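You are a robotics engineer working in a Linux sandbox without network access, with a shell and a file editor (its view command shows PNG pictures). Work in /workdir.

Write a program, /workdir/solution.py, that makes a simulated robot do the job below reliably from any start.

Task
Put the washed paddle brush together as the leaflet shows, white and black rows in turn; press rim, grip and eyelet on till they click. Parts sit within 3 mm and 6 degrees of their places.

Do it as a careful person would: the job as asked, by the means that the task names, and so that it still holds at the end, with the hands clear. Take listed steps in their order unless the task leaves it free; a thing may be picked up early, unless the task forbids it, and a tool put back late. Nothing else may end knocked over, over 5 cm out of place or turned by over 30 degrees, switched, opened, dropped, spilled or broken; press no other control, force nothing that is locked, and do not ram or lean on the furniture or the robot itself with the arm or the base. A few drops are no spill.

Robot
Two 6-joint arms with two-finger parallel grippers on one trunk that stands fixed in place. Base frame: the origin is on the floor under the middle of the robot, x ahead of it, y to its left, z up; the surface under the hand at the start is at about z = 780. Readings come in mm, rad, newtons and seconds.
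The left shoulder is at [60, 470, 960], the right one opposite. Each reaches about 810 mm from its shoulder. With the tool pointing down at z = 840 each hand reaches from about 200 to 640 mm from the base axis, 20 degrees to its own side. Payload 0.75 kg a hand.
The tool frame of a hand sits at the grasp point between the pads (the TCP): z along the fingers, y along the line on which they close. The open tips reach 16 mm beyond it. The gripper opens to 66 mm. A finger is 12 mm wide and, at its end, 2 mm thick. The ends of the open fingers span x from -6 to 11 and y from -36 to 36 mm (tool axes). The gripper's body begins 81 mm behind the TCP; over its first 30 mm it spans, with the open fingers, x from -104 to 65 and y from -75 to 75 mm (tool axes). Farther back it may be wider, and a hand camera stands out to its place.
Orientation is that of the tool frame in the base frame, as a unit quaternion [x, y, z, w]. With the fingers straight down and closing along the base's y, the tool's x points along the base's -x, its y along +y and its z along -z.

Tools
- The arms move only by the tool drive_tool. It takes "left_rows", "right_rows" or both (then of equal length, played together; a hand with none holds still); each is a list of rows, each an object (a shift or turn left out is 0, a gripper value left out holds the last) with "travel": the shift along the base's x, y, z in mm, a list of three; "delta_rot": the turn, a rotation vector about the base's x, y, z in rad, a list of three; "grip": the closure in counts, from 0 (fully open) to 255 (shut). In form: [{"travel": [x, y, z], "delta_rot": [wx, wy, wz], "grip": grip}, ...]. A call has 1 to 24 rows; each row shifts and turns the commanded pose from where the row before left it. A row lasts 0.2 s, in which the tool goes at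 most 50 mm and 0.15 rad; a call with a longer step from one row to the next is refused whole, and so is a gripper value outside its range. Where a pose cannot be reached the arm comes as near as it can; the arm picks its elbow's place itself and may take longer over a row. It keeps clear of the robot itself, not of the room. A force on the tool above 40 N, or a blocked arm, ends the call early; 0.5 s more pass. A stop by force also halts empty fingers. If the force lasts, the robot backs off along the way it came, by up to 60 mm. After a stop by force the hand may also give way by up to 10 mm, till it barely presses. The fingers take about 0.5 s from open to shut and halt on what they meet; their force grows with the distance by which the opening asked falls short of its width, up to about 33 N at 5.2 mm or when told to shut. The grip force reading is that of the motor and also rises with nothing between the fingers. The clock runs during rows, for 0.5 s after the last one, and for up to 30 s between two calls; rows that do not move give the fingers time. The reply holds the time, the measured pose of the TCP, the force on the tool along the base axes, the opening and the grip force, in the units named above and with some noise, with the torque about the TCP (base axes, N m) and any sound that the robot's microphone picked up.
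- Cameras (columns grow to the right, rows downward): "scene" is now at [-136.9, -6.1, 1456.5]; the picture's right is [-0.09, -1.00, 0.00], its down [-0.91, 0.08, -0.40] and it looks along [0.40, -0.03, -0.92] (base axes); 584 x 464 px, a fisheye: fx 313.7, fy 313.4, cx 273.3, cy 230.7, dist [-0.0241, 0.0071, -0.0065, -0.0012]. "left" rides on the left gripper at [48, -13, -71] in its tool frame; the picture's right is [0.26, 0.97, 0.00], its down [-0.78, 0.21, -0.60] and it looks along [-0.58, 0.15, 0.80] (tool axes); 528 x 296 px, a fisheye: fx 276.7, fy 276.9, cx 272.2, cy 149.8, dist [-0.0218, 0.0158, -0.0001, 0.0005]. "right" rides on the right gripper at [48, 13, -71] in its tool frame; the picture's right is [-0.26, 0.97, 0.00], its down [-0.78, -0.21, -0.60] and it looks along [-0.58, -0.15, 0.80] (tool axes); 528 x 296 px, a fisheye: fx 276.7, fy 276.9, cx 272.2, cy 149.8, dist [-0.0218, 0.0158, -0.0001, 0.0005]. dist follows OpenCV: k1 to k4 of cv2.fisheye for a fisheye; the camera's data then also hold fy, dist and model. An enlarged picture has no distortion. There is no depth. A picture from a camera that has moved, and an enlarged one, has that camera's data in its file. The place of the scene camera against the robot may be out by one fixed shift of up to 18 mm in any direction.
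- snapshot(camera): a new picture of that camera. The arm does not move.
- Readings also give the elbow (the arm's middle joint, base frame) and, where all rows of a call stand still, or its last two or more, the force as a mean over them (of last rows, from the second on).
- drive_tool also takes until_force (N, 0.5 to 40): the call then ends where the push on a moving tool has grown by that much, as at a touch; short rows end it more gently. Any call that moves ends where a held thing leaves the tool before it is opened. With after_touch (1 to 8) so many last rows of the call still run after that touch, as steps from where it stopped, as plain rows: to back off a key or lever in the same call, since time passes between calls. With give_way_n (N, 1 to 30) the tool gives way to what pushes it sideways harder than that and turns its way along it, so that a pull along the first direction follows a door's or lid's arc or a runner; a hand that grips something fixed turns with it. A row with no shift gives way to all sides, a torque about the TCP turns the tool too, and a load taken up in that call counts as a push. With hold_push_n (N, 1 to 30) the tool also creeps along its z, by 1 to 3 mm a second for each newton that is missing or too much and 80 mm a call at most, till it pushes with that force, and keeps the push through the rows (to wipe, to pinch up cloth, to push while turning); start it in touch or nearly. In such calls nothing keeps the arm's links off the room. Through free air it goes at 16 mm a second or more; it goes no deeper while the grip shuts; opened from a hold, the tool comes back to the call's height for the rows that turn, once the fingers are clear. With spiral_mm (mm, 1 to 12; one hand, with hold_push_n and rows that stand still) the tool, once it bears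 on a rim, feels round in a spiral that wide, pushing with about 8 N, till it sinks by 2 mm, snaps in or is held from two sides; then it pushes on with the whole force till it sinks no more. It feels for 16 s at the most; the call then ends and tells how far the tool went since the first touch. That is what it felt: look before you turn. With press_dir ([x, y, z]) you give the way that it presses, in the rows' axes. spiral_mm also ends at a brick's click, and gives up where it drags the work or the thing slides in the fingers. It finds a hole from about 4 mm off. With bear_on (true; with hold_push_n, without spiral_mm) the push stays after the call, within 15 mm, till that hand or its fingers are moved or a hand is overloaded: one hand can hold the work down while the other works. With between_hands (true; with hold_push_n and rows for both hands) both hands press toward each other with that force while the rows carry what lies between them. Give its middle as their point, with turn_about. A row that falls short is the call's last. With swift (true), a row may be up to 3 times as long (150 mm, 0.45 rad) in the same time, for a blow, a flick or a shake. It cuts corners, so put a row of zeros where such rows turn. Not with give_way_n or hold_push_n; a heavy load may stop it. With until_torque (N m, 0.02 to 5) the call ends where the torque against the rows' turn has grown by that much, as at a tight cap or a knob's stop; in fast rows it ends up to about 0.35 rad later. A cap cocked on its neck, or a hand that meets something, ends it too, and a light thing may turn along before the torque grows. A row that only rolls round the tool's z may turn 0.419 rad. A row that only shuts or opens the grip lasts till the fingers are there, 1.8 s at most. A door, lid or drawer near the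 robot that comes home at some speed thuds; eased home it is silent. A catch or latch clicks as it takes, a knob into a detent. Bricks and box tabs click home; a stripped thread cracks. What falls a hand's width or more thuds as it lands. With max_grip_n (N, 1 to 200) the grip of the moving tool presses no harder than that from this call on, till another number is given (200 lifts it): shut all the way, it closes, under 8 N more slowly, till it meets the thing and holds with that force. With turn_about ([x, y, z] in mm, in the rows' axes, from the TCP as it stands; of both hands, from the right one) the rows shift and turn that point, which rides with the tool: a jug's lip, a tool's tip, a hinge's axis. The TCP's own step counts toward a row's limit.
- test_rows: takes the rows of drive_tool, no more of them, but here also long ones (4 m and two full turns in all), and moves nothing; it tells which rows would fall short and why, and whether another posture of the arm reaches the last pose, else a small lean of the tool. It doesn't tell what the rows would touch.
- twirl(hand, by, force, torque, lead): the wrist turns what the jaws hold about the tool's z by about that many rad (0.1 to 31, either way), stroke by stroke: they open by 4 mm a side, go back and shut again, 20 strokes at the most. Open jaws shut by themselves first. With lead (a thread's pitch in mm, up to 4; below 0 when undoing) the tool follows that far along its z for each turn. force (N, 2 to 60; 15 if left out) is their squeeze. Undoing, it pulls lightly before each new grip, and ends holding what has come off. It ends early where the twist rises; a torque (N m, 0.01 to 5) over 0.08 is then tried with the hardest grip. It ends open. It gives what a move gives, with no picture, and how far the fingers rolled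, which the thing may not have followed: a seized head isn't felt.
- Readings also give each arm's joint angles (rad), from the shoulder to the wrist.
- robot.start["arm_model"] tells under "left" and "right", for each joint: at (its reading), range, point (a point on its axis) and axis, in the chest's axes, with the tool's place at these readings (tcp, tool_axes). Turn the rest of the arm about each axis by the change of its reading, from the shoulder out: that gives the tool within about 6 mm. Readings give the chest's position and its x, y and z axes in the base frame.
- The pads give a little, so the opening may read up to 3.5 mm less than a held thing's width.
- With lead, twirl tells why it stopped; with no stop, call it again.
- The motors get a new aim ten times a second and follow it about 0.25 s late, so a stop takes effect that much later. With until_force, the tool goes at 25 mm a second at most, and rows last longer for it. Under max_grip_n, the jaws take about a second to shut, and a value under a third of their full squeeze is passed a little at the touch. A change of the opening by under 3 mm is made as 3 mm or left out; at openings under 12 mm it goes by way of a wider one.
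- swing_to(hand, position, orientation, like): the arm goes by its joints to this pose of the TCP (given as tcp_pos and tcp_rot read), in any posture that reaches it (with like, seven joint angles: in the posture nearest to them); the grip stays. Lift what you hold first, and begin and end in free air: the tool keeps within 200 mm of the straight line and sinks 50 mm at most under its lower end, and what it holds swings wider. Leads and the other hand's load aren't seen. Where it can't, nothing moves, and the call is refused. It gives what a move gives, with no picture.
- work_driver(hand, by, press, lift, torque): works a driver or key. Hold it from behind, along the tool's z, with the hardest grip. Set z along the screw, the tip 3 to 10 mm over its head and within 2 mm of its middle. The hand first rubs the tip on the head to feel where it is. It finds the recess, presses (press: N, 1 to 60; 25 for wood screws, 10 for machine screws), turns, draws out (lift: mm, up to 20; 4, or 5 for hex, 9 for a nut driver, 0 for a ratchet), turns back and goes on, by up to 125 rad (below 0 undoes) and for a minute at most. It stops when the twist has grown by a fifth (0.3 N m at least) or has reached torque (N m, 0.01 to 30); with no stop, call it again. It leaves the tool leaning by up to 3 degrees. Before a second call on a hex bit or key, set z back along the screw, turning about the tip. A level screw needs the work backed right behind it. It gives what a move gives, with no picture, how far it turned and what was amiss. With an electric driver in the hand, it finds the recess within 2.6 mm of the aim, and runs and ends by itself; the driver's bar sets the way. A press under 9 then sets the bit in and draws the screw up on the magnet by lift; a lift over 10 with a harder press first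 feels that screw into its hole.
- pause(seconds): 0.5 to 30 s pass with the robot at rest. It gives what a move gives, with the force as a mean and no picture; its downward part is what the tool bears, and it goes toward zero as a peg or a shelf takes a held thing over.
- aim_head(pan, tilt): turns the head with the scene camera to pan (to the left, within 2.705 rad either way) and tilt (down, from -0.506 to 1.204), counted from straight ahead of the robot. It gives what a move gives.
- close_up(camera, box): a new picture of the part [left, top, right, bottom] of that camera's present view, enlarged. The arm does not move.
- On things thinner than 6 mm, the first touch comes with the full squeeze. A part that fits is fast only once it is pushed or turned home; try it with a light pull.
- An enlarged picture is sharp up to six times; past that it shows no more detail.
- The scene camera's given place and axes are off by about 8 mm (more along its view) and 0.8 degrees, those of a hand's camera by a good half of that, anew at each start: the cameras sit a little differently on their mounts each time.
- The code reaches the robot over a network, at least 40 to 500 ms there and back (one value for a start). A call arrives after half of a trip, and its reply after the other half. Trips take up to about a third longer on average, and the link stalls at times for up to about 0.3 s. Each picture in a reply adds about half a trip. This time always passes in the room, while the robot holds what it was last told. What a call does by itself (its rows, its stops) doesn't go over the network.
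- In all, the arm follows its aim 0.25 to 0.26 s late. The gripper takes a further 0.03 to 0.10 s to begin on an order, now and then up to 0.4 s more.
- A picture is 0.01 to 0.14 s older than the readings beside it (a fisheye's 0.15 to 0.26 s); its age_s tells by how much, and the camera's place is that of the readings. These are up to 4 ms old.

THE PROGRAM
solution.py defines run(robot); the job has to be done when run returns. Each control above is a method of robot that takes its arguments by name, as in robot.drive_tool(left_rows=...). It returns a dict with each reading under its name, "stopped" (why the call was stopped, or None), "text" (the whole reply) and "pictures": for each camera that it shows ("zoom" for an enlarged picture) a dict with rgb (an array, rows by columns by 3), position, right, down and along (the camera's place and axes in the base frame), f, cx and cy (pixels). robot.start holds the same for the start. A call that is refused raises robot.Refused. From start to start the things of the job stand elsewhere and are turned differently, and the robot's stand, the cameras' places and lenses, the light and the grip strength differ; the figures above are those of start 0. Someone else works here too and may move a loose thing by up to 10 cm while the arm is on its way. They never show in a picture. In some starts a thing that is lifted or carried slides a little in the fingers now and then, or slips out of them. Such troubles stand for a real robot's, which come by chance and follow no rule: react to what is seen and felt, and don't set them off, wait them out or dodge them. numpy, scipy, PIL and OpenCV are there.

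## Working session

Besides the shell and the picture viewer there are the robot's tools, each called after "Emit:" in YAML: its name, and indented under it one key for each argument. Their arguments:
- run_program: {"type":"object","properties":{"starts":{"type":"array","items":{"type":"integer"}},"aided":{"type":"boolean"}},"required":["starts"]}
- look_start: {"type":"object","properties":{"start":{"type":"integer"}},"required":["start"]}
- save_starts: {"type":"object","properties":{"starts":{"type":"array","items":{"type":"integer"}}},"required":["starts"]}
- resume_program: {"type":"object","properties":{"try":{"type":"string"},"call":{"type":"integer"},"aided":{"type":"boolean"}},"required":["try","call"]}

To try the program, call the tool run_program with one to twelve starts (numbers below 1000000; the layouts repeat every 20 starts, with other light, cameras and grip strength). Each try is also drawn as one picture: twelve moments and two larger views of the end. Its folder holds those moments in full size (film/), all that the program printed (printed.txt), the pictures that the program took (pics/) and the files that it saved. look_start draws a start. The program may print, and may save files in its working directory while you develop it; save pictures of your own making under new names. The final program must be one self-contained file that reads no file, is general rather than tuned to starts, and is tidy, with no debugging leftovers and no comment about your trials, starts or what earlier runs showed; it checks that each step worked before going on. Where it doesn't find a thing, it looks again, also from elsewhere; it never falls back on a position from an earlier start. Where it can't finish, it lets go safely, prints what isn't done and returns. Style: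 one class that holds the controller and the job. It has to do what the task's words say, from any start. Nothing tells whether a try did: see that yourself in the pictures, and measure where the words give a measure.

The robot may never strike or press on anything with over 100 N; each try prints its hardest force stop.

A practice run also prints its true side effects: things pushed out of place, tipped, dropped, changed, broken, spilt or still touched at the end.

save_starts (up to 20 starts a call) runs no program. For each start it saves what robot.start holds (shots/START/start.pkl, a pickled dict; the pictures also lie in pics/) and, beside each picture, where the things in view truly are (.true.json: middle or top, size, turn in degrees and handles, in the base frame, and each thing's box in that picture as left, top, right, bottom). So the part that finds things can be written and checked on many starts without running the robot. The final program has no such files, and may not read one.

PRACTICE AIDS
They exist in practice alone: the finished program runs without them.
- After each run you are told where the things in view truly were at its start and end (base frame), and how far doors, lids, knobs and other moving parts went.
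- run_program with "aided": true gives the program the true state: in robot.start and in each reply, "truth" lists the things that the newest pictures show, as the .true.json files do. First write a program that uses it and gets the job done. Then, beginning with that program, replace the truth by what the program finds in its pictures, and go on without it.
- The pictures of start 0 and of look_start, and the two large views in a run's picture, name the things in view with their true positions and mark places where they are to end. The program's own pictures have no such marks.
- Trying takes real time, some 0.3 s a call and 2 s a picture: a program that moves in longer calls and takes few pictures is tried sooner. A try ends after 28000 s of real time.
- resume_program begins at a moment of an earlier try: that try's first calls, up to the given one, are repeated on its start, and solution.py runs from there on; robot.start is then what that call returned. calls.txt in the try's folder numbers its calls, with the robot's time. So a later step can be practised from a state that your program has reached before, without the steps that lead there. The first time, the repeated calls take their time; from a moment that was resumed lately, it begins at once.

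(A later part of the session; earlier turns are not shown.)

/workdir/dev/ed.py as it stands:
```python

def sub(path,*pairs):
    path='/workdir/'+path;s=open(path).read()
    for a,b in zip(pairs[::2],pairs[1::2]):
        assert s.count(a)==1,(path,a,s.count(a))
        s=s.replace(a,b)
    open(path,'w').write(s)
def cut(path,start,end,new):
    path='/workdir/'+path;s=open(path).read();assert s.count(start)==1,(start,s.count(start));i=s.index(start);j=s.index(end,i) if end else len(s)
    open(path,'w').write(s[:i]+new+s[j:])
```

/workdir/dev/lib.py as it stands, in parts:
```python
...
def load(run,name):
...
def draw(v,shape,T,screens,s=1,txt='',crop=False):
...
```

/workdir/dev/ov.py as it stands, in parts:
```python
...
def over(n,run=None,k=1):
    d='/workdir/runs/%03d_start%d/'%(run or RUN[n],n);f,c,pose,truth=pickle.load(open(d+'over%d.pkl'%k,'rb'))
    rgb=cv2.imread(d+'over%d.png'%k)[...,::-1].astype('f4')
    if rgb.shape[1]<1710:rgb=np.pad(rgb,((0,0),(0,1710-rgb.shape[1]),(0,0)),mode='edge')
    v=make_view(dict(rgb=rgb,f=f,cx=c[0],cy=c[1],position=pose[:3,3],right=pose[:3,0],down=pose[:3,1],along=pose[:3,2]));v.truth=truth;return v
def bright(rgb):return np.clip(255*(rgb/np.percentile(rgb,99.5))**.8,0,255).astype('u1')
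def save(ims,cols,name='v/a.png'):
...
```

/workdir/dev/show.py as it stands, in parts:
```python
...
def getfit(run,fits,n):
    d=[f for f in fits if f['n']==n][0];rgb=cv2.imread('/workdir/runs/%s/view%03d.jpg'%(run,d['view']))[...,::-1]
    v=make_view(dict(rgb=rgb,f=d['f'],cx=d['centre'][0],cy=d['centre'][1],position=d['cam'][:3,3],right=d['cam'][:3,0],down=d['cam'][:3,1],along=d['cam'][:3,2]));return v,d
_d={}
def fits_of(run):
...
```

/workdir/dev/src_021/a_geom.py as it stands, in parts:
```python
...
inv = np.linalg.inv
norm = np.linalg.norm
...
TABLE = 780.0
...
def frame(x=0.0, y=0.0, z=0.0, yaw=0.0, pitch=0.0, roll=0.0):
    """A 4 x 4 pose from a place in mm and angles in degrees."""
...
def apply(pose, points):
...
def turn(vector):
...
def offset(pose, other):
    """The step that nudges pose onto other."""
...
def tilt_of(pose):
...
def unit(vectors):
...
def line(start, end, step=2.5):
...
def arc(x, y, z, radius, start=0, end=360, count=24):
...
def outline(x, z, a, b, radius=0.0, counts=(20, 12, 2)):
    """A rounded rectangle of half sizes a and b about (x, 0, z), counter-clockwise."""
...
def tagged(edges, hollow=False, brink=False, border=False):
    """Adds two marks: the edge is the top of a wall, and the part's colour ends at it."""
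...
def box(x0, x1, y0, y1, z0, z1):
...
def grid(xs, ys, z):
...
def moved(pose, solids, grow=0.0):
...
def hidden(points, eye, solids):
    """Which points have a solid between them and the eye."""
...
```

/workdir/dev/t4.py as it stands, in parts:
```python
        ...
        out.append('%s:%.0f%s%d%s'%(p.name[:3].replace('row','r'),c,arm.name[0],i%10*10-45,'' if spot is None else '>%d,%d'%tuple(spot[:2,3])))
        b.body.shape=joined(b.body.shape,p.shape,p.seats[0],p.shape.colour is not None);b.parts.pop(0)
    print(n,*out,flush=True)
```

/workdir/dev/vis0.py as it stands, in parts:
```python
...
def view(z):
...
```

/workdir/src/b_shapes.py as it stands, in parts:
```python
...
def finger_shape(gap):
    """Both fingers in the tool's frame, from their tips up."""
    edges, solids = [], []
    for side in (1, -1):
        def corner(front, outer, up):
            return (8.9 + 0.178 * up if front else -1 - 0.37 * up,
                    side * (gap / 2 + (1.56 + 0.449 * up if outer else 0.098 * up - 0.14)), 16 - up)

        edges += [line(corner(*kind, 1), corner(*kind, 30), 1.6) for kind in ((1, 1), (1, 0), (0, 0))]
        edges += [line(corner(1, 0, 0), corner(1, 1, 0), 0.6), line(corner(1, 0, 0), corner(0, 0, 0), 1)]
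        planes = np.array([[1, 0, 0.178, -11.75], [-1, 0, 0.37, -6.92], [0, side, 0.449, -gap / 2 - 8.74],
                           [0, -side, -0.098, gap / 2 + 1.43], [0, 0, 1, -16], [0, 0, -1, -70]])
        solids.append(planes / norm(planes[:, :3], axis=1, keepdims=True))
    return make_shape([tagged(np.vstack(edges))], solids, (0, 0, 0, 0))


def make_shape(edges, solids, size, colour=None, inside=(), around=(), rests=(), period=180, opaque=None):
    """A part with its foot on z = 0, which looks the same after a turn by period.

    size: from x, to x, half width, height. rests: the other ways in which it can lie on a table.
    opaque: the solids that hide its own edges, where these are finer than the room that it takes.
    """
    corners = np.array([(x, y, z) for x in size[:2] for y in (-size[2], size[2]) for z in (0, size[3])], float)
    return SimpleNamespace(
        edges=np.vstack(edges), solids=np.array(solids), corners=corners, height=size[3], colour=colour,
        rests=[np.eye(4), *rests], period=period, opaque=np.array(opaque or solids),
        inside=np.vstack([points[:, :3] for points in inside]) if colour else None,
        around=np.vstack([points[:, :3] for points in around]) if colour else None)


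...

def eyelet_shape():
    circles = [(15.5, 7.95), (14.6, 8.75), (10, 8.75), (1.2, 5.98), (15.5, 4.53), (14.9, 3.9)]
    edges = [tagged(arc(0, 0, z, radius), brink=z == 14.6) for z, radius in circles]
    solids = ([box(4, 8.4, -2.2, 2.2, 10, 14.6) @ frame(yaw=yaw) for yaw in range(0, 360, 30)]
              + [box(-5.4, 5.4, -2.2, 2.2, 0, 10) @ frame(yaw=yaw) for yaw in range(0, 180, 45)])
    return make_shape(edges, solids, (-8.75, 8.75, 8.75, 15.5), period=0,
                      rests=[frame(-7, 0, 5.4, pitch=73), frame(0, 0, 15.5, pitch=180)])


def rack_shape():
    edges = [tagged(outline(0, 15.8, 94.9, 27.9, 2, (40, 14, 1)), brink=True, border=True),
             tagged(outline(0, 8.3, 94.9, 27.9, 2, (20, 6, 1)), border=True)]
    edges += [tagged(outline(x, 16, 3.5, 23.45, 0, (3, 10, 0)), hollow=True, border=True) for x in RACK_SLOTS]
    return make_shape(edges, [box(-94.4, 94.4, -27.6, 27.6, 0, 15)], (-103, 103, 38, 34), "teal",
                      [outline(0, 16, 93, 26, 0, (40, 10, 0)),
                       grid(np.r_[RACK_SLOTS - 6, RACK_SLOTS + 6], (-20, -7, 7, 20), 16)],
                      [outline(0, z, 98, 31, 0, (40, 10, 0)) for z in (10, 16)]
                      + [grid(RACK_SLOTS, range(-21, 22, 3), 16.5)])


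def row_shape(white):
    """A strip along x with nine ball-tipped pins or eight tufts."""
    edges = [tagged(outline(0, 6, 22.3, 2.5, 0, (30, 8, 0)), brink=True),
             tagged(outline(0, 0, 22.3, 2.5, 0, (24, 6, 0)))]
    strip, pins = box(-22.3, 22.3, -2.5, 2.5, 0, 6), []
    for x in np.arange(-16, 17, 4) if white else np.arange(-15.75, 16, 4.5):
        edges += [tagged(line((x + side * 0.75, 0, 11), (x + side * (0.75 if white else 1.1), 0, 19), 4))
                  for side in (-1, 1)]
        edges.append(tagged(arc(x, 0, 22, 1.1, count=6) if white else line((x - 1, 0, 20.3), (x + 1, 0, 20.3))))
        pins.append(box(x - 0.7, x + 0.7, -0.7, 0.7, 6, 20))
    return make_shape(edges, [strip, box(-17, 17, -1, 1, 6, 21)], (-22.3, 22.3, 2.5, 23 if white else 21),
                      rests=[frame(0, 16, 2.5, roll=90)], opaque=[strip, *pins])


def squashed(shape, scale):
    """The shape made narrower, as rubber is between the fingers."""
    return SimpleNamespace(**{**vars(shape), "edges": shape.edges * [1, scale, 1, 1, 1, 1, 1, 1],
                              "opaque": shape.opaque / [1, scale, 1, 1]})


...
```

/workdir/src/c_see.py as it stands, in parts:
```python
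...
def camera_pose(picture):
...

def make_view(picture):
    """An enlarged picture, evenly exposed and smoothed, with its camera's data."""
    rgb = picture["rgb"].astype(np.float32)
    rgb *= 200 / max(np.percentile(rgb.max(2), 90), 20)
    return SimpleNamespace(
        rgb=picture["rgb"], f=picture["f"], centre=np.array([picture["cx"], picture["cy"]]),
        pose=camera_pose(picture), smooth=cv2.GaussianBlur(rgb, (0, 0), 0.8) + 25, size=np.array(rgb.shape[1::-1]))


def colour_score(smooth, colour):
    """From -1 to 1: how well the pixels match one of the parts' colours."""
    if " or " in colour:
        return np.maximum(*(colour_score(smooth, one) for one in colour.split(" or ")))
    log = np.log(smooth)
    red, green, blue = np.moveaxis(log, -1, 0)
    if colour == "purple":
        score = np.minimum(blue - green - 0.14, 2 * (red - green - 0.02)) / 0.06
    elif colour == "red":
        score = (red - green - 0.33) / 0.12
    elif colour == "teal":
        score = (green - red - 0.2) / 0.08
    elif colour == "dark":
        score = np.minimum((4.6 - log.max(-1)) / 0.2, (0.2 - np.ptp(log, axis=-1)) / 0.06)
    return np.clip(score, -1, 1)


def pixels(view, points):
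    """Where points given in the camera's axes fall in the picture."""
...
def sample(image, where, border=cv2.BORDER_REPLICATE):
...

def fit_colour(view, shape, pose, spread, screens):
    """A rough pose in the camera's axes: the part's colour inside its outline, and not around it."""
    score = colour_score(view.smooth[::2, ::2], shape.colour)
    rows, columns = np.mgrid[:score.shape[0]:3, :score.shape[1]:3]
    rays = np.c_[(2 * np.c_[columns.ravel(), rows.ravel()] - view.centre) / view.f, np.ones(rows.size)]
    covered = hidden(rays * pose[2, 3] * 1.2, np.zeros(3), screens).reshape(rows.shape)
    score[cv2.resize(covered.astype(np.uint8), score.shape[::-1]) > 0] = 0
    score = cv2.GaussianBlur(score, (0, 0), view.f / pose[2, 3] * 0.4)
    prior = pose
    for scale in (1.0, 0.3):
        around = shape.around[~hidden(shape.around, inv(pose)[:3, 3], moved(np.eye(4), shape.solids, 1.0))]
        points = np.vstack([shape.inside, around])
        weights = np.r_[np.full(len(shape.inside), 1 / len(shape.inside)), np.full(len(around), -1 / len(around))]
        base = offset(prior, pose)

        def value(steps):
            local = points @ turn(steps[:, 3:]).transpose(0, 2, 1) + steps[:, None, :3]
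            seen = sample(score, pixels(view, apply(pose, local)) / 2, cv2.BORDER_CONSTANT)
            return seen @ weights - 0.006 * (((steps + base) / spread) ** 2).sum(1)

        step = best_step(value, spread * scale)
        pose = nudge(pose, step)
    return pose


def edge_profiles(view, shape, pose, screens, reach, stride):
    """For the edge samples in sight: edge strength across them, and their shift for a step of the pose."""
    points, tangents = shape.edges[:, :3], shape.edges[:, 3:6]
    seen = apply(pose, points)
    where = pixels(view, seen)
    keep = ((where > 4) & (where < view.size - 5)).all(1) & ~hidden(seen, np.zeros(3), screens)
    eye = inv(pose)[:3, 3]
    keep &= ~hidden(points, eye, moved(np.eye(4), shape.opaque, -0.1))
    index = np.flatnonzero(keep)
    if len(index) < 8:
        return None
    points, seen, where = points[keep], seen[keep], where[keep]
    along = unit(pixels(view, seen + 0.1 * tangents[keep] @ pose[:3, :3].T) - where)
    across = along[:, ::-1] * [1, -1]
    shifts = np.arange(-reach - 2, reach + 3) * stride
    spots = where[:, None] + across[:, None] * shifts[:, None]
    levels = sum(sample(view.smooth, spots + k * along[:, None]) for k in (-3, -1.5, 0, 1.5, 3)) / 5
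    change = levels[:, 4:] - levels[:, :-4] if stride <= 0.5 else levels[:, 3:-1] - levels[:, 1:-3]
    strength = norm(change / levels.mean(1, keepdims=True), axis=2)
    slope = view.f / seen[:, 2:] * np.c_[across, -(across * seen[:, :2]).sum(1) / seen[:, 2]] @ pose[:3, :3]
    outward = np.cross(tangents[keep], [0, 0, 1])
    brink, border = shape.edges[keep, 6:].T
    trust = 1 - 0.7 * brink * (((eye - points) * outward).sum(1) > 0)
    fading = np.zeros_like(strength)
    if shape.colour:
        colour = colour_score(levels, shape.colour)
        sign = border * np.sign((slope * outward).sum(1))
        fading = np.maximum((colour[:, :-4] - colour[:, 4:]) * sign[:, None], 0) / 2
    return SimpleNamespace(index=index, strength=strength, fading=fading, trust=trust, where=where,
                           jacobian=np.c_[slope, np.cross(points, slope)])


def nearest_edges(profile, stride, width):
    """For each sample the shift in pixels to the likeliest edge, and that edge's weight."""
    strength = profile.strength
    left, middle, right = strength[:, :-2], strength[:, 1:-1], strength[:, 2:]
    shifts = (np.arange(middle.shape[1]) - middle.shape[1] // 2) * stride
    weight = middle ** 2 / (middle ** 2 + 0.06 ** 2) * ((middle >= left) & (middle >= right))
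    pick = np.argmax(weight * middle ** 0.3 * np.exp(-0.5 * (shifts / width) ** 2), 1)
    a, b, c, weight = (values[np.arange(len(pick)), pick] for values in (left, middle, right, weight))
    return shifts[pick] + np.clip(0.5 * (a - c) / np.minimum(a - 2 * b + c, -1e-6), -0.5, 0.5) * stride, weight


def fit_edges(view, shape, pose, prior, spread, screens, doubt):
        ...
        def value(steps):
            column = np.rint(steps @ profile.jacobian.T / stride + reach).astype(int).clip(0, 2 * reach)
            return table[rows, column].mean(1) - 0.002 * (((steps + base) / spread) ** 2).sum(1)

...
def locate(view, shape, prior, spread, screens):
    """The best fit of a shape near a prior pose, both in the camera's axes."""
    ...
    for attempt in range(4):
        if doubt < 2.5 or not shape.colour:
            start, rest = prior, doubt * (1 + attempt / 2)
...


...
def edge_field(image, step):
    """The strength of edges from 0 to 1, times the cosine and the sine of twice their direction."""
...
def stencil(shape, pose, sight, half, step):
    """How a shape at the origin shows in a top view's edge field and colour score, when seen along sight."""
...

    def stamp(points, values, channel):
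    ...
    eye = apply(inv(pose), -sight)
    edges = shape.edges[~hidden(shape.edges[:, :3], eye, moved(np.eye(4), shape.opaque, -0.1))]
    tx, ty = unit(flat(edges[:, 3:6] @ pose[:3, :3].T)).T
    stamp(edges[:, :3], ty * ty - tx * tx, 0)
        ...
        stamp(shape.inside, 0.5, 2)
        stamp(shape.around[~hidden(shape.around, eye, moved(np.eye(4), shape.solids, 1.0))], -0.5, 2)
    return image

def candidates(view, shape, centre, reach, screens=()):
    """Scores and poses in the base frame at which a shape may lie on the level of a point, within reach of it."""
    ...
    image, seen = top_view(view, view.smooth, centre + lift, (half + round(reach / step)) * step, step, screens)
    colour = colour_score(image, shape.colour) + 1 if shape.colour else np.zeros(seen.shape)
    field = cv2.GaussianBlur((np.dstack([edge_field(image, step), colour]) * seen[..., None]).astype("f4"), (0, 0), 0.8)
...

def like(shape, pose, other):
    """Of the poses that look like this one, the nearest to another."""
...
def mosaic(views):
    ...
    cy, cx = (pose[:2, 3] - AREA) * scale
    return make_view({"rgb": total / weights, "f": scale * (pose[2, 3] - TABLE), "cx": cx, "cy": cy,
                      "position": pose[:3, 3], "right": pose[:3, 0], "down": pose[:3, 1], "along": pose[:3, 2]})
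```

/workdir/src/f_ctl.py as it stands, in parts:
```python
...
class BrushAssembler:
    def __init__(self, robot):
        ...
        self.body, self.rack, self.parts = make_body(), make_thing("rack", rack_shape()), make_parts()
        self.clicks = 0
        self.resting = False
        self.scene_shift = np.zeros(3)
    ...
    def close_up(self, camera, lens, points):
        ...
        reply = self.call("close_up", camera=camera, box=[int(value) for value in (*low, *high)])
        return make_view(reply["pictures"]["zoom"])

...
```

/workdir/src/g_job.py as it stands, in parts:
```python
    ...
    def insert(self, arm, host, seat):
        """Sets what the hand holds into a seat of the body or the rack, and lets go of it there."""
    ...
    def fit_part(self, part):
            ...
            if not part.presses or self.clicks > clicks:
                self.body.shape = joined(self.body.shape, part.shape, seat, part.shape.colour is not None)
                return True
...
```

```bash
cd /workdir; cp -r src dev/src_024; python3 - <<'E'
import sys;sys.path.insert(0,'dev')
from ed import *
cut('src/b_shapes.py','def eyelet_shape():','def rack_shape():','''def eyelet_shape():
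    """A flanged tube. Its flanks are where they show to an eye on the x axis."""
    circles = [(15.5, 7.95), (14.6, 8.75), (10, 8.75), (1.2, 5.98), (15.5, 4.53), (14.9, 3.9)]
    edges = [tagged(arc(0, 0, z, radius), brink=z == 14.6) for z, radius in circles]
    edges += [tagged(line((0, side * radius, low), (0, side * radius, high), 1))
              for side in (-1, 1) for radius, low, high in ((8.75, 10.3, 14.3), (5.98, 1.6, 9.6))]
    solids = ([box(4, 8.4, -2.2, 2.2, 10, 14.6) @ frame(yaw=yaw) for yaw in range(0, 360, 30)]
              + [box(-5.4, 5.4, -2.2, 2.2, 0, 10) @ frame(yaw=yaw) for yaw in range(0, 180, 45)])
    return make_shape(edges, solids, (-8.75, 8.75, 8.75, 15.5), "white", [arc(0, 0, 15.5, 6.3), arc(0, 0, 11, 5)],
                      rests=[frame(-7, 0, 5.4, pitch=73), frame(0, 0, 15.5, pitch=180)], period=0)


def board_shape():
    edges = [tagged(outline(0, 8, 117.5, 75, 0, (40, 26, 0)), brink=True, border=True),
             tagged(outline(0, 0, 117.5, 75, 0, (20, 13, 0)), border=True)]
    return make_shape(edges, [box(-117.2, 117.2, -74.7, 74.7, 0, 7.7)], (-117.5, 117.5, 75, 8), "wood",
                      [outline(0, 8, 113, 71), outline(0, 8, 80, 62)], [outline(0, z, 122, 79.5) for z in (0, 8)])


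''')
sub('src/b_shapes.py','''        around=np.vstack([points[:, :3] for points in around]) if colour else None)''','''        around=np.vstack([points[:, :3] for points in around]) if around else None)''',
'''        inside=np.vstack([points[:, :3] for points in inside]) if colour else None,''','''        inside=np.vstack([points[:, :3] for points in inside]) if inside else None,''',
'''    size: from x, to x, half width, height. rests:''','''    size: from x, to x, half width, height. inside, around: where its colour shows, and where it has ended.
    rests:''',
'''    return make_shape(edges, [strip, box(-17, 17, -1, 1, 6, 21)], (-22.3, 22.3, 2.5, 23 if white else 21),
                      rests''','''    return make_shape(edges, [strip, box(-17, 17, -1, 1, 6, 21)], (-22.3, 22.3, 2.5, 23 if white else 21),
                      "white" if white else "dark", [grid(range(-20, 21, 2), (-1.5, 1.5), 5.5)],
                      rests''',
'''def squashed(shape, scale):''','''def facing(shape, eye):
    """A shape's edges for an eye in its frame: those of a round one turn with the eye."""
    if shape.period:
        return shape.edges
    axes = turn([0, 0, np.arctan2(eye[1], eye[0])]).T
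    return np.c_[shape.edges[:, :3] @ axes, shape.edges[:, 3:6] @ axes, shape.edges[:, 6:]]


def squashed(shape, scale):''')
sub('src/c_see.py','''    points, tangents = shape.edges[:, :3], shape.edges[:, 3:6]
    seen''','''    eye = inv(pose)[:3, 3]
    points, tangents = np.hsplit(facing(shape, eye)[:, :6], 2)
    seen''','''    eye = inv(pose)[:3, 3]
    keep &=''','''    keep &=''','''    if shape.colour:
        colour = colour_score(levels''','''    if border.any():
        colour = colour_score(levels''','''if doubt < 2.5 or not shape.colour:''','''if doubt < 2.5 or shape.around is None:''',
'''    edges = shape.edges[~hidden(shape.edges[:, :3], eye, moved(np.eye(4), shape.opaque, -0.1))]
''','''    edges = facing(shape, eye)
    edges = edges[~hidden(edges[:, :3], eye, moved(np.eye(4), shape.opaque, -0.1))]
''','''    if shape.colour:
        stamp(shape.inside, 0.5, 2)
        stamp(shape.around''','''    stamp(shape.inside, 0.15 if shape.around is None else 0.5, 2)
    if shape.around is not None:
        stamp(shape.around''','''    elif colour == "dark":''','''    elif colour == "wood":
        score = np.minimum(red - blue - 0.25, 0.3 - red + green) / 0.08
    elif colour == "white":
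        score = np.minimum((log.min(-1) - 4.8) / 0.25, (0.17 - np.ptp(log, axis=-1)) / 0.06)
    elif colour == "dark":''')
cut('src/c_see.py','''    colour = colour_score(image, shape.colour) + 1 if shape.colour''','def like(','''    field = np.dstack([edge_field(image, step), colour_score(image, shape.colour) + 1]) * seen[..., None]
    field = cv2.GaussianBlur(field.astype("f4"), (0, 0), 0.8)
    poses = []
    for rest in shape.rests:
        period = 360 if abs(rest[2, 2]) < 0.9 else shape.period
        yaws = np.arange(0, period, np.degrees(3 * step / radius)) if period else [0]
        poses += [frame(yaw=yaw) @ frame(*-apply(rest, middle)[:2]) @ rest for yaw in yaws]
    best, which, found = -1, 0, []
    for index, pose in enumerate(poses):
        template = stencil(shape, frame(*-lift) @ pose, centre - view.pose[:3, 3], half, step)
        score = cv2.matchTemplate(field, template, cv2.TM_CCORR)
        best, which = np.maximum(best, score), np.where(score > best, index, which)
    for _ in range(4):
        row, column = np.unravel_index(best.argmax(), best.shape)
        shift = (np.array([row, column]) - len(best) // 2) * step
        found.append((best[row, column], frame(*centre + np.r_[shift, 0]) @ poses[which[row, column]]))
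        cv2.circle(best, (int(column), int(row)), int(10 / step), -1, -1)
    return found


''')
sub('src/g_job.py','part.shape.colour is not None','part.shape.around is not None')
sub('dev/t4.py','p.shape.colour is not None','p.shape.around is not None')
E
cat > dev/t7.py <<'E'
from show import *
run='024_start7';F=fits_of(run);ims=[];sh=eyelet_shape()
for n in(235,240,245,261,267,270,272):
    v,d=getfit(run,F,n);P=v.pose@d['pose'];out=[];best=None
    for lev in(0,8,-13):
        for s,T in candidates(v,sh,np.r_[P[:2,3],780+lev],30,d['screens'])[:1]:
            f=locate(v,sh,inv(v.pose)@T,np.array([3,3,6,.09,.09,.07]),d['screens']);W=v.pose@f.pose
            out.append('%.2f %.2f z%.0f t%.0f y%.0f'%(s,f.match,apply(W,[0,0,7.7])[2],tilt_of(W),np.degrees(np.arctan2(W[1,2],W[0,2]))))
            if best is None or f.match>best.match:best=f
    print(n,' | '.join(out));ims.append(draw(v,sh,best.pose,d['screens'],.7,'%d %.2f'%(n,best.match),True))
save(ims,4)
E
python3 dev/t7.py
```

```text
235 0.67 0.52 z786 t81 y-105 | 0.66 0.52 z793 t83 y-102 | 0.66 0.53 z773 t81 y-103
240 0.58 0.54 z787 t80 y-96 | 0.59 0.53 z796 t80 y-96 | 0.55 0.55 z775 t80 y-96
245 0.68 0.52 z787 t81 y-104 | 0.68 0.60 z793 t84 y-106 | 0.68 0.53 z773 t80 y-103
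261 0.63 0.74 z787 t81 y-105 | 0.64 0.75 z794 t81 y-105 | 0.64 0.72 z773 t80 y-105
267 0.71 0.40 z788 t77 y156 | 0.71 0.38 z796 t77 y157 | 0.70 0.40 z775 t75 y159
270 0.69 0.56 z789 t73 y-104 | 0.67 0.56 z790 t73 y-104 | 0.66 0.52 z773 t87 y-104
272 0.67 0.48 z789 t76 y-99 | 0.69 0.45 z797 t78 y-98 | 0.65 0.53 z774 t77 y-106
```

View /workdir/v/a.png

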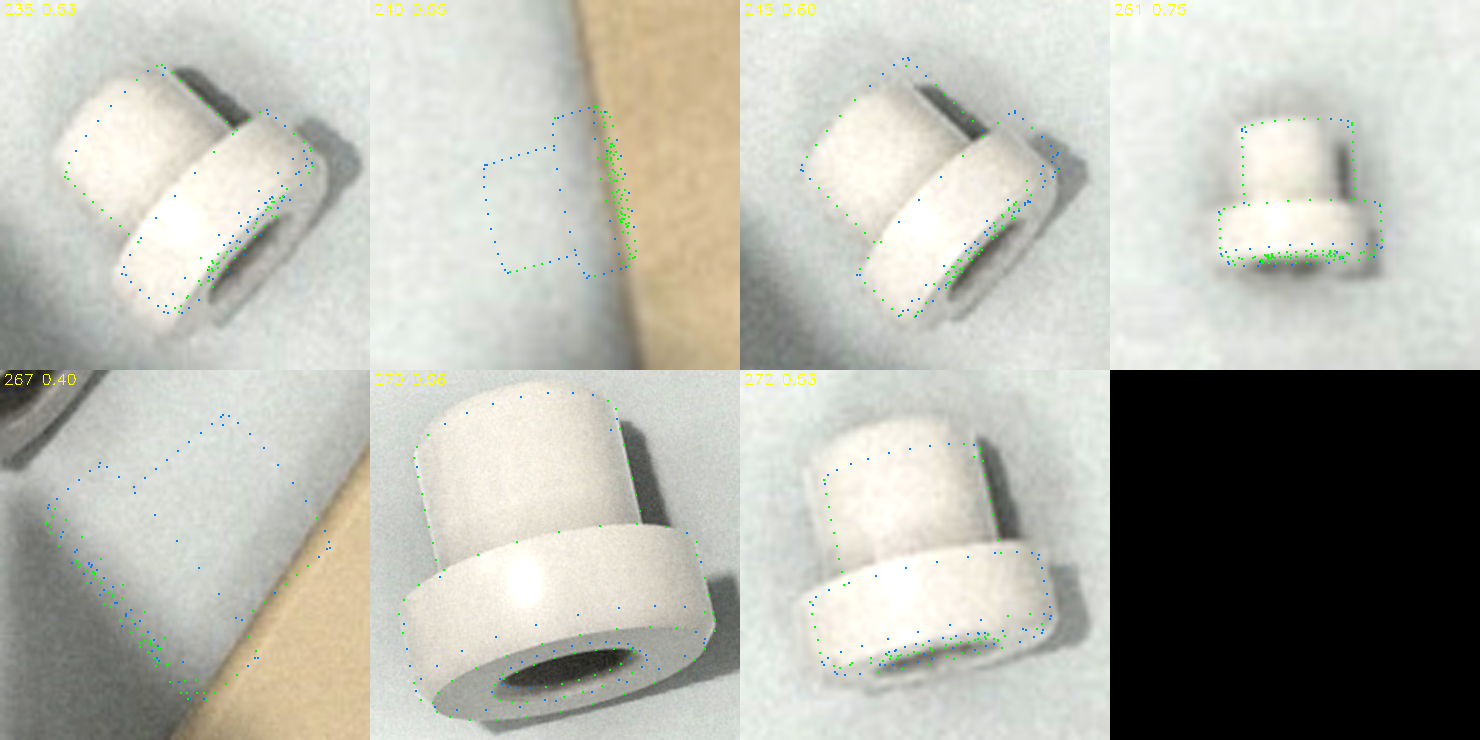

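```bash
cd /workdir; cat > dev/t8.py <<'E'
from show import *
def white(rgb):
    log=np.log(cv2.resize(rgb.astype('f4'),(64,48),interpolation=cv2.INTER_AREA).reshape(-1,3)+10)
    k=(np.ptp(log,axis=1)<.22)&(log.min(1)>np.percentile(log.max(1),90)-.4)
    c=log[k]-log[k,1:2];return np.median(c,0)[[0,2]],k.mean()
for s in(3,7,9,15,16,17):
    run='024_start%d'%s;F=fits_of(run);st=pickle.load(open(f'/workdir/shots/{s}/start.pkl','rb'))
    for arm in('left','right'):
        W=[]
        for n in sorted({d['view'] for d in F if d['arm']==arm}):
            w,k=white(cv2.imread('/workdir/runs/%s/view%03d.jpg'%(run,n))[...,::-1])
            if k>.25:W.append(w)
        E=[]
        for d in F:
            if d['arm']==arm and d['name']=='eyelet' and d['match']>.6:
                rgb=cv2.imread('/workdir/runs/%s/view%03d.jpg'%(run,d['view']))[...,::-1].astype('f4');v,_=getfit(run,F,d['n'])
                p=np.log(sample(cv2.GaussianBlur(rgb,(0,0),2),pixels(v,apply(d['pose'],arc(0,0,15.5,6.3)[:,:3]))[None])[0]+10);E.append(np.median(p-p[:,1:2],0)[[0,2]])
        print(s,arm,'start',white(st['pictures'][arm]['rgb'])[0],'views',np.percentile(W,[10,50,90],axis=0).T.ravel(),'eyelet',np.percentile(E,[10,50,90],axis=0).T.ravel() if E else '')
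E
python3 dev/t8.py
```

```text
3 left start [-0.03  0.02] views [-0.03 -0.03 -0.02  0.02  0.02  0.03] eyelet [ 0.01  0.01  0.03 -0.01 -0.01  0.01]
3 right start [ 0.01 -0.02] views [ 0.    0.    0.   -0.02 -0.02 -0.01] eyelet 
7 left start [-0.01 -0.03] views [-0.01 -0.01 -0.01 -0.03 -0.03 -0.02] eyelet 
7 right start [-0.01 -0.03] views [-0.02 -0.02 -0.02 -0.03 -0.03 -0.03] eyelet [-0.    0.02  0.11 -0.21 -0.06 -0.05]
9 left start [-0.04 -0.04] views [-0.05 -0.05 -0.04 -0.04 -0.04 -0.03] eyelet [-0.01 -0.   -0.   -0.07 -0.06 -0.06]
9 right start [-0.05 -0.02] views [-0.06 -0.06 -0.06 -0.03 -0.02 -0.02] eyelet [-0.01 -0.01 -0.01 -0.04 -0.04 -0.04]
15 left start [-0.05  0.  ] views [-0.04 -0.04 -0.04 -0.    0.    0.  ] eyelet 
15 right start [ 0.02 -0.05] views [-0.01 -0.01 -0.01 -0.04 -0.04 -0.04] eyelet [ 0.02  0.03  0.04 -0.07 -0.06 -0.05]
16 left start [-0.06 -0.03] views [-0.05 -0.05 -0.05 -0.03 -0.02 -0.02] eyelet 
16 right start [-0.03 -0.04] views [-0.03 -0.03 -0.03 -0.04 -0.04 -0.04] eyelet [-0.    0.01  0.01 -0.07 -0.06 -0.05]
17 left start [-0.05  0.04] views [-0.05 -0.04 -0.04  0.04  0.04  0.04] eyelet 
17 right start [-0.03 -0.01] views [-0.03 -0.03 -0.03 -0.01 -0.01 -0.01] eyelet [ 0.02  0.02  0.02 -0.05 -0.05 -0.05]
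```

```bash
cd /workdir; python3 - <<'E'
import sys;sys.path.insert(0,'dev')
from ed import *
sub('src/b_shapes.py','''"white", [arc(0, 0, 15.5, 6.3), arc(0, 0, 11, 5)],
''','''"ivory",
                      [arc(0, 0, z, radius, count=16) for z, radius in ((14.5, 7.3), (11, 7.8), (6, 5), (1.2, 4.8))],
                      [arc(0, 0, z, radius) for z, radius in ((17.3, 7), (15, 10.7), (10, 10.7), (4, 8), (-1.7, 6))],
''','''"white" if white else "dark"''','''"light" if white else "dark"''')
cut('src/c_see.py','def make_view(picture):','def colour_score(','''def greys(rgb):
    """The colour casts of some of a picture's bright and nearly neutral places, which are mostly the table."""
    log = np.log(cv2.resize(rgb.astype(np.float32), (24, 18), interpolation=cv2.INTER_AREA).reshape(-1, 3) + 10)
    return (log - log[:, 1:2])[(np.ptp(log, axis=1) < 0.22) & (log.min(1) > np.percentile(log.max(1), 90) - 0.4)]


def make_view(picture, cast):
    """An enlarged picture, evenly exposed, freed of its colour cast and smoothed, with its camera's data."""
    rgb = (picture["rgb"] * np.exp(-cast)).astype(np.float32)
    rgb *= 200 / max(np.percentile(rgb.max(2), 90), 20)
    return SimpleNamespace(
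        rgb=picture["rgb"], f=picture["f"], centre=np.array([picture["cx"], picture["cy"]]),
        pose=camera_pose(picture), smooth=cv2.GaussianBlur(rgb, (0, 0), 0.8) + 25, size=np.array(rgb.shape[1::-1]))


''')
cut('src/c_see.py','''        score = np.minimum(blue - green - 0.14''','''    return np.clip(score, -1, 1)''','''        score = np.minimum(blue - green - 0.16, 2 * (red - green - 0.04)) / 0.06
    elif colour == "red":
        score = (red - green - 0.35) / 0.12
    elif colour == "teal":
        score = (green - red - 0.17) / 0.08
    elif colour == "wood":
        score = np.minimum(red - blue - 0.25, 0.33 - red + green) / 0.08
    elif colour == "ivory":
        score = np.minimum(np.minimum(red - blue - 0.025, 0.15 - np.ptp(log, axis=-1)) / 0.04, (blue - 4.7) / 0.2)
    elif colour == "light":
        score = np.minimum((log.min(-1) - 4.7) / 0.25, (0.17 - np.ptp(log, axis=-1)) / 0.06)
    else:
        score = np.minimum((4.6 - log.max(-1)) / 0.2, (0.2 - np.ptp(log, axis=-1)) / 0.06)
''')
sub('src/c_see.py','''def fit_colour(view,''','''def surroundings(shape, eye):
    """The points round a shape at which an eye in its frame does not see it."""
    behind = shape.around + (0 if shape.period else 30) * unit(shape.around - eye)
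    return shape.around[~hidden(behind, eye, moved(np.eye(4), shape.solids, 1.0))]


def fit_colour(view,''','''        around = shape.around[~hidden(shape.around, inv(pose)[:3, 3], moved(np.eye(4), shape.solids, 1.0))]
''','''        around = surroundings(shape, inv(pose)[:3, 3])
''','''        stamp(shape.around[~hidden(shape.around, eye, moved(np.eye(4), shape.solids, 1.0))], -0.5, 2)
''','''        stamp(surroundings(shape, eye), -0.5, 2)
''','''    trust = 1 - 0.7 * brink * (((eye - points) * outward).sum(1) > 0)
''','''    crowd = (norm(where[:, None] - where, axis=2) < 1.2 * view.f / norm(eye)).sum(1)
    trust = (1 - 0.7 * brink * (((eye - points) * outward).sum(1) > 0)) * np.minimum(3 / crowd, 1)
''','''            return table[rows, column].mean(1) - 0.002''','''            return table[rows, column] @ profile.share - 0.002''',
'''fading=fading, trust=trust, where=where,''','''fading=fading, trust=trust, where=where,
                           share=np.minimum(3 / crowd, 1) / np.minimum(3 / crowd, 1).sum(),''',
'''    return make_view({"rgb": total / weights, "f": scale * (pose[2, 3] - TABLE), "cx": cx, "cy": cy,
                      "position": pose[:3, 3], "right": pose[:3, 0], "down": pose[:3, 1], "along": pose[:3, 2]})''',
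'''    picture = {"rgb": total / weights, "f": scale * (pose[2, 3] - TABLE), "cx": cx, "cy": cy,
               "position": pose[:3, 3], "right": pose[:3, 0], "down": pose[:3, 1], "along": pose[:3, 2]}
    return make_view(picture, np.median(greys(picture["rgb"]), 0))''')
sub('src/f_ctl.py','''        return make_view(reply["pictures"]["zoom"])''','''        picture = reply["pictures"]["zoom"]
        self.casts[camera] = np.vstack([self.casts[camera], greys(picture["rgb"])])
        return make_view(picture, np.median(self.casts[camera], 0))''','''        self.clicks = 0
''','''        self.casts = {camera: np.zeros((1, 3)) for camera in ("scene", "left", "right")}
        self.clicks = 0
''')
sub('dev/ov.py','along=pose[:3,2]));','along=pose[:3,2]),np.median(greys(rgb),0));')
sub('dev/show.py','''along=d['cam'][:3,2]));return v,d''','''along=d['cam'][:3,2]),cast(run,fits,d['arm']));return v,d
_c={}
def cast(run,fits,arm):
    if (run,arm) not in _c:_c[run,arm]=np.median(np.vstack([greys(cv2.imread('/workdir/runs/%s/view%03d.jpg'%(run,n))[...,::-1]) for n in sorted({d['view'] for d in fits if d['arm']==arm})[:30]]),0)
    return _c[run,arm]''')
sub('dev/t7.py',"ims.append(draw(v,sh,best.pose,d['screens'],.7,'%d %.2f'%(n,best.match),True))","ims.append(draw(v,sh,best.pose,d['screens'],.5,'%d %.2f'%(n,best.match),True));v.rgb=np.dstack([colour_score(v.smooth,'ivory')+1]*3)*100;ims.append(draw(v,sh,best.pose,d['screens'],.5,'',True))","save(ims,4)","save(ims,6)")
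E
python3 dev/t7.py
```

```text
235 1.11 0.49 z786 t79 y-104 | 1.09 0.58 z793 t77 y-106 | 0.98 0.51 z774 t76 y-105
240 0.47 0.46 z788 t73 y-105 | 0.47 0.50 z796 t72 y-104 | 0.46 0.49 z775 t73 y-104
245 1.13 0.50 z786 t78 y-103 | 1.11 0.57 z794 t77 y-105 | 0.96 0.47 z774 t76 y-105
261 0.87 0.68 z788 t72 y-105 | 0.89 0.71 z796 t73 y-105 | 0.85 0.66 z775 t71 y-105
267 1.09 0.64 z789 t73 y-104 | 1.05 0.64 z792 t73 y-104 | 0.95 0.50 z776 t70 y-105
270 1.12 0.59 z789 t73 y-104 | 1.09 0.58 z790 t73 y-104 | 0.98 0.42 z784 t72 y-104
272 1.05 0.48 z788 t75 y-105 | 1.03 0.53 z795 t77 y-107 | 0.94 0.49 z775 t74 y-105
```

View /workdir/v/a.png

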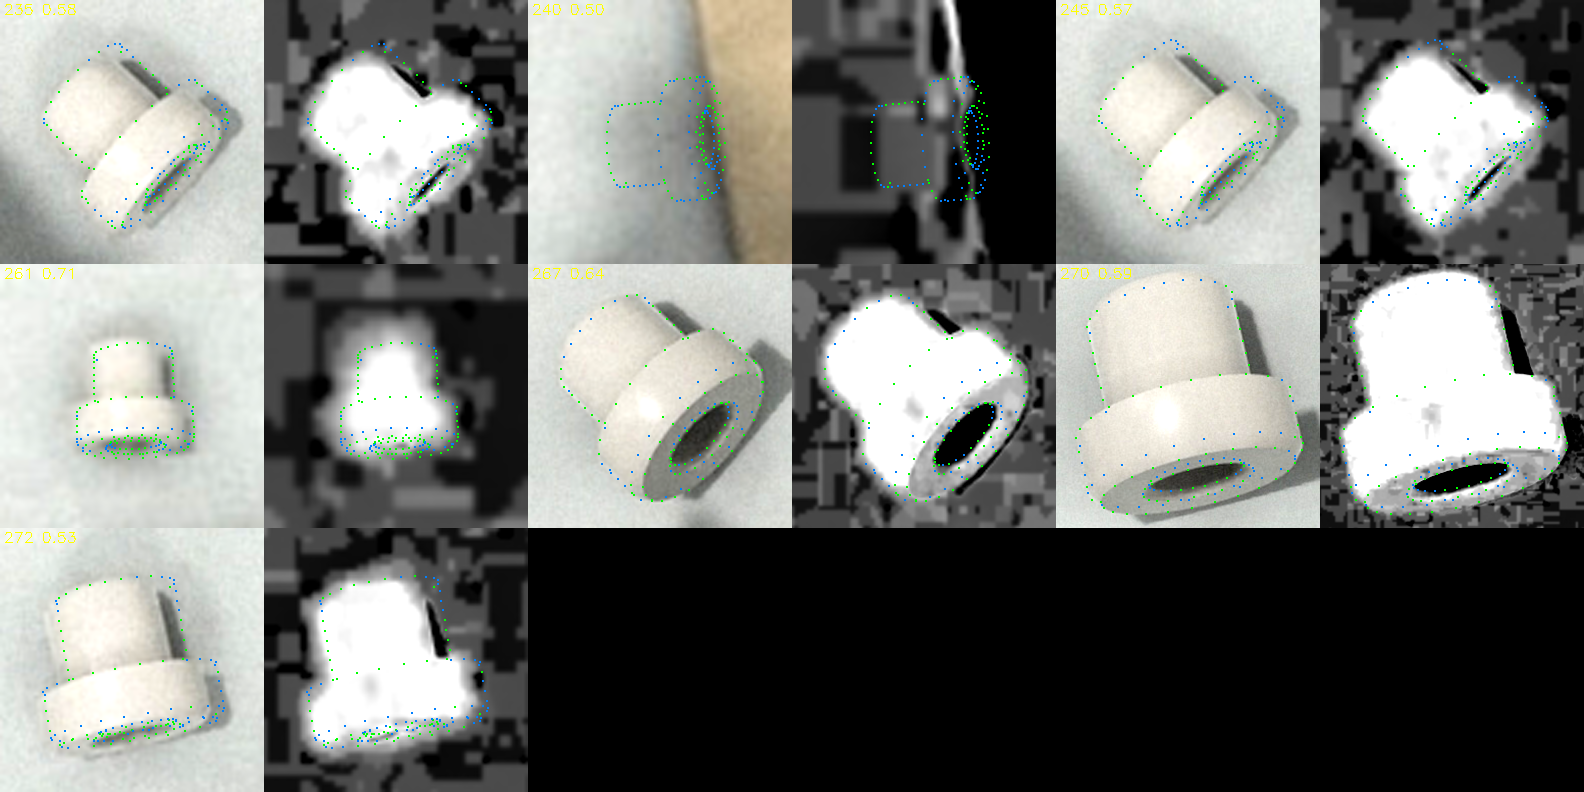

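```bash
cd /workdir; python3 - <<'E'
import sys;sys.path.insert(0,'dev')
from ed import *
cut('src/c_see.py','''    change = levels[:, 4:]''','''def nearest_edges(''','''
    def change(values):
        return values[:, 4:] - values[:, :-4] if stride <= 0.5 else values[:, 3:-1] - values[:, 1:-3]

    colour = colour_score(levels, shape.colour)
    strength = norm(change(levels) / levels.mean(1, keepdims=True), axis=2)
    if shape.colour == "ivory":
        strength += 0.12 * np.abs(change(colour))
    slope = view.f / seen[:, 2:] * np.c_[across, -(across * seen[:, :2]).sum(1) / seen[:, 2]] @ pose[:3, :3]
    outward = np.cross(tangents[keep], [0, 0, 1])
    brink, border = shape.edges[keep, 6:].T
    sign = border * np.sign((slope * outward).sum(1))
    weight = np.minimum(3 / (norm(where[:, None] - where, axis=2) < 1.2 * view.f / norm(eye)).sum(1), 1)
    return SimpleNamespace(
        where=where, strength=strength, fading=np.maximum((colour[:, :-4] - colour[:, 4:]) * sign[:, None], 0) / 2,
        weight=weight / weight.sum(), trust=weight * (1 - 0.7 * brink * (((eye - points) * outward).sum(1) > 0)),
        jacobian=np.c_[slope, np.cross(points, slope)])


''')
sub('src/c_see.py','@ profile.share -','@ profile.weight -','''    index = np.flatnonzero(keep)
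    if len(index) < 8:''','''    if keep.sum() < 8:''')
sub('src/b_shapes.py','solids, (0, 0, 0, 0))','solids, (0, 0, 0, 0), "dark")','size, colour=None, inside','size, colour, inside')
sub('dev/t7.py',";v.rgb=np.dstack([colour_score(v.smooth,'ivory')+1]*3)*100;ims.append(draw(v,sh,best.pose,d['screens'],.5,'',True))","","save(ims,6)","save(ims,7)")
E
python3 dev/t7.py; cat > dev/t9.py <<'E'
from show import *
# refit stored fits with the present code: match and pose change by kind
import collections
S=collections.defaultdict(list)
new={'eyelet':eyelet_shape()}
for s in(3,9,15,16):
    run='024_start%d'%s;F=fits_of(run)
    for d in F:
        if d['match']<.5 or (d['name']!='eyelet' and d['n']%4):continue
        v,_=getfit(run,F,d['n']);sh=new.get(d['name'],d['shape'])
        if sh.colour is None:sh.colour='light'
        f=locate(v,sh,d['prior'],d['spread'],d['screens']);o=offset(d['pose'],f.pose)
        S[d['name'].split()[0],d['held']==d['name']].append((d['match'],f.match,norm(o[:2]),abs(o[2])))
for k,v in S.items():print(k,len(v),np.median(v,0),np.percentile(np.array(v)[:,2:],95,axis=0),np.array(v)[:,:2].min(0))
E
python3 dev/t9.py
```

```text
235 1.11 0.59 z786 t80 y-104 | 1.09 0.64 z794 t76 y-106 | 0.98 0.56 z774 t76 y-105
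240 0.47 0.59 z788 t74 y-104 | 0.47 0.61 z795 t74 y-104 | 0.46 0.58 z775 t74 y-103
245 1.13 0.59 z786 t78 y-103 | 1.11 0.61 z794 t76 y-105 | 0.96 0.50 z774 t76 y-105
261 0.87 0.70 z788 t72 y-105 | 0.89 0.75 z796 t73 y-105 | 0.85 0.70 z775 t72 y-105
267 1.09 0.68 z789 t73 y-104 | 1.05 0.68 z793 t73 y-104 | 0.95 0.51 z776 t70 y-104
270 1.12 0.64 z789 t73 y-104 | 1.09 0.63 z790 t73 y-104 | 0.98 0.51 z787 t73 y-104
272 1.05 0.65 z788 t74 y-104 | 1.03 0.59 z795 t76 y-107 | 0.94 0.52 z775 t74 y-104
('rack', False) 25 [0.83 0.83 0.02 0.03] [0.19 0.14] [0.78 0.77]
('rim', False) 18 [0.88 0.86 0.02 0.04] [0.12 0.23] [0.82 0.79]
('body', False) 95 [0.77 0.76 0.03 0.02] [0.82 0.46] [0.56 0.51]
('cushion', False) 15 [0.9  0.87 0.02 0.03] [0.69 0.94] [0.53 0.56]
('cushion', True) 5 [0.83 0.83 0.   0.  ] [0.01 0.01] [0.75 0.75]
('row', False) 6 [0.77 0.79 0.02 0.04] [0.08 0.17] [0.56 0.54]
('row', True) 43 [0.74 0.73 0.01 0.02] [0.96 0.37] [0.57 0.59]
('rim', True) 7 [0.87 0.86 0.   0.  ] [0.01 0.03] [0.75 0.74]
('grip', False) 12 [0.82 0.8  0.02 0.01] [1.65 7.17] [0.7  0.62]
('grip', True) 7 [0.8  0.79 0.01 0.02] [0.57 0.21] [0.55 0.54]
('eyelet', False) 56 [0.74 0.73 0.08 0.17] [ 5.96 13.53] [0.5  0.22]
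('eyelet', True) 24 [0.78 0.77 0.02 0.05] [0.15 0.09] [0.71 0.74]
('body', True) 3 [0.84 0.84 0.01 0.01] [0.04 0.03] [0.76 0.76]
```

View /workdir/v/a.png

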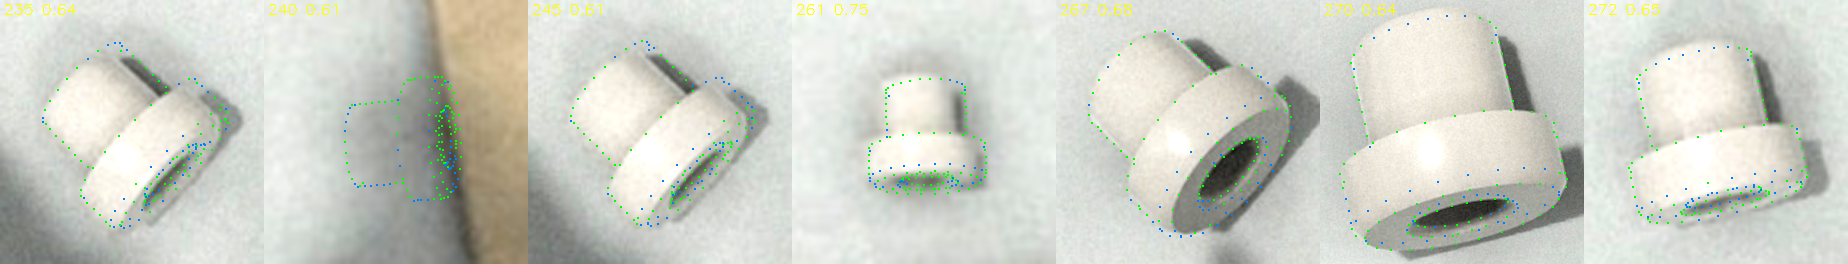

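```bash
cd /workdir; cat > dev/t10.py <<'E'
from show import *
import collections
S=collections.defaultdict(list)
new={'eyelet':eyelet_shape()}
def tint(view,shape,pose,screens,colour=None):
    points=apply(pose,shape.inside);where=pixels(view,points)
    keep=((where>1)&(where<view.size-2)).all(1)&~hidden(points,np.zeros(3),screens)
    return colour_score(sample(view.smooth,where[None]),colour or shape.colour)[0,keep].mean() if keep.sum()>5 else np.nan
ims=[]
for s in(3,9,15,16,17,7):
    run='024_start%d'%s;F=fits_of(run)
    for d in F:
        if d['match']<.55:continue
        v,_=getfit(run,F,d['n']);sh=new.get(d['name'],d['shape']);name=d['name']
        if name[:3]=='row':w=int(name[-1])%2==1;sh=row_shape(w);name='white' if w else 'black'
        S[name,d['held']==d['name'],d['who'][:4] if name in('white','black') else ''].append([tint(v,sh,d['pose'],d['screens'],c) for c in((None,'dark') if name=='white' else (None,'light') if name=='black' else (None,))])
        if name=='rack' and d['who']=='refit' and s in(3,16) and len(ims)<4 and d['n']%5==0:ims.append(draw(v,sh,d['pose'],d['screens'],.75,str(d['n'])))
for k,v in sorted(S.items()):print(k,len(v),np.nanpercentile(v,[0,5,50,100],axis=0).T.ravel())
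save(ims,4)
E
python3 dev/t10.py
```

```text
('black', False, 'insp') 16 [ 0.43  0.46  0.88  1.   -1.   -1.   -1.   -1.  ]
('black', True, 'fit') 112 [-0.98  0.05  0.97  1.   -1.   -1.   -1.    0.67]
('body', False, '') 518 [-0.26  0.46  0.84  1.  ]
('body', True, '') 19 [0.57 0.58 0.9  0.99]
('cushion', False, '') 90 [0.32 0.89 1.   1.  ]
('cushion', True, '') 65 [0.3  0.45 0.65 0.96]
('eyelet', False, '') 101 [-1.   -0.7   0.49  0.94]
('eyelet', True, '') 28 [-0.93 -0.8   0.2   0.6 ]
('grip', False, '') 57 [-0.01  0.32  0.72  1.  ]
('grip', True, '') 41 [0.72 0.74 0.9  1.  ]
('rack', False, '') 222 [0.24 0.39 0.76 1.  ]
('rim', False, '') 86 [0.71 0.79 0.96 1.  ]
('rim', True, '') 33 [0.63 0.67 0.89 0.98]
('white', False, 'insp') 24 [-0.22 -0.13  0.62  0.92 -1.   -1.   -0.97 -0.51]
('white', True, 'fit') 139 [-0.66 -0.33  0.54  1.   -1.   -1.   -0.88  0.02]
```

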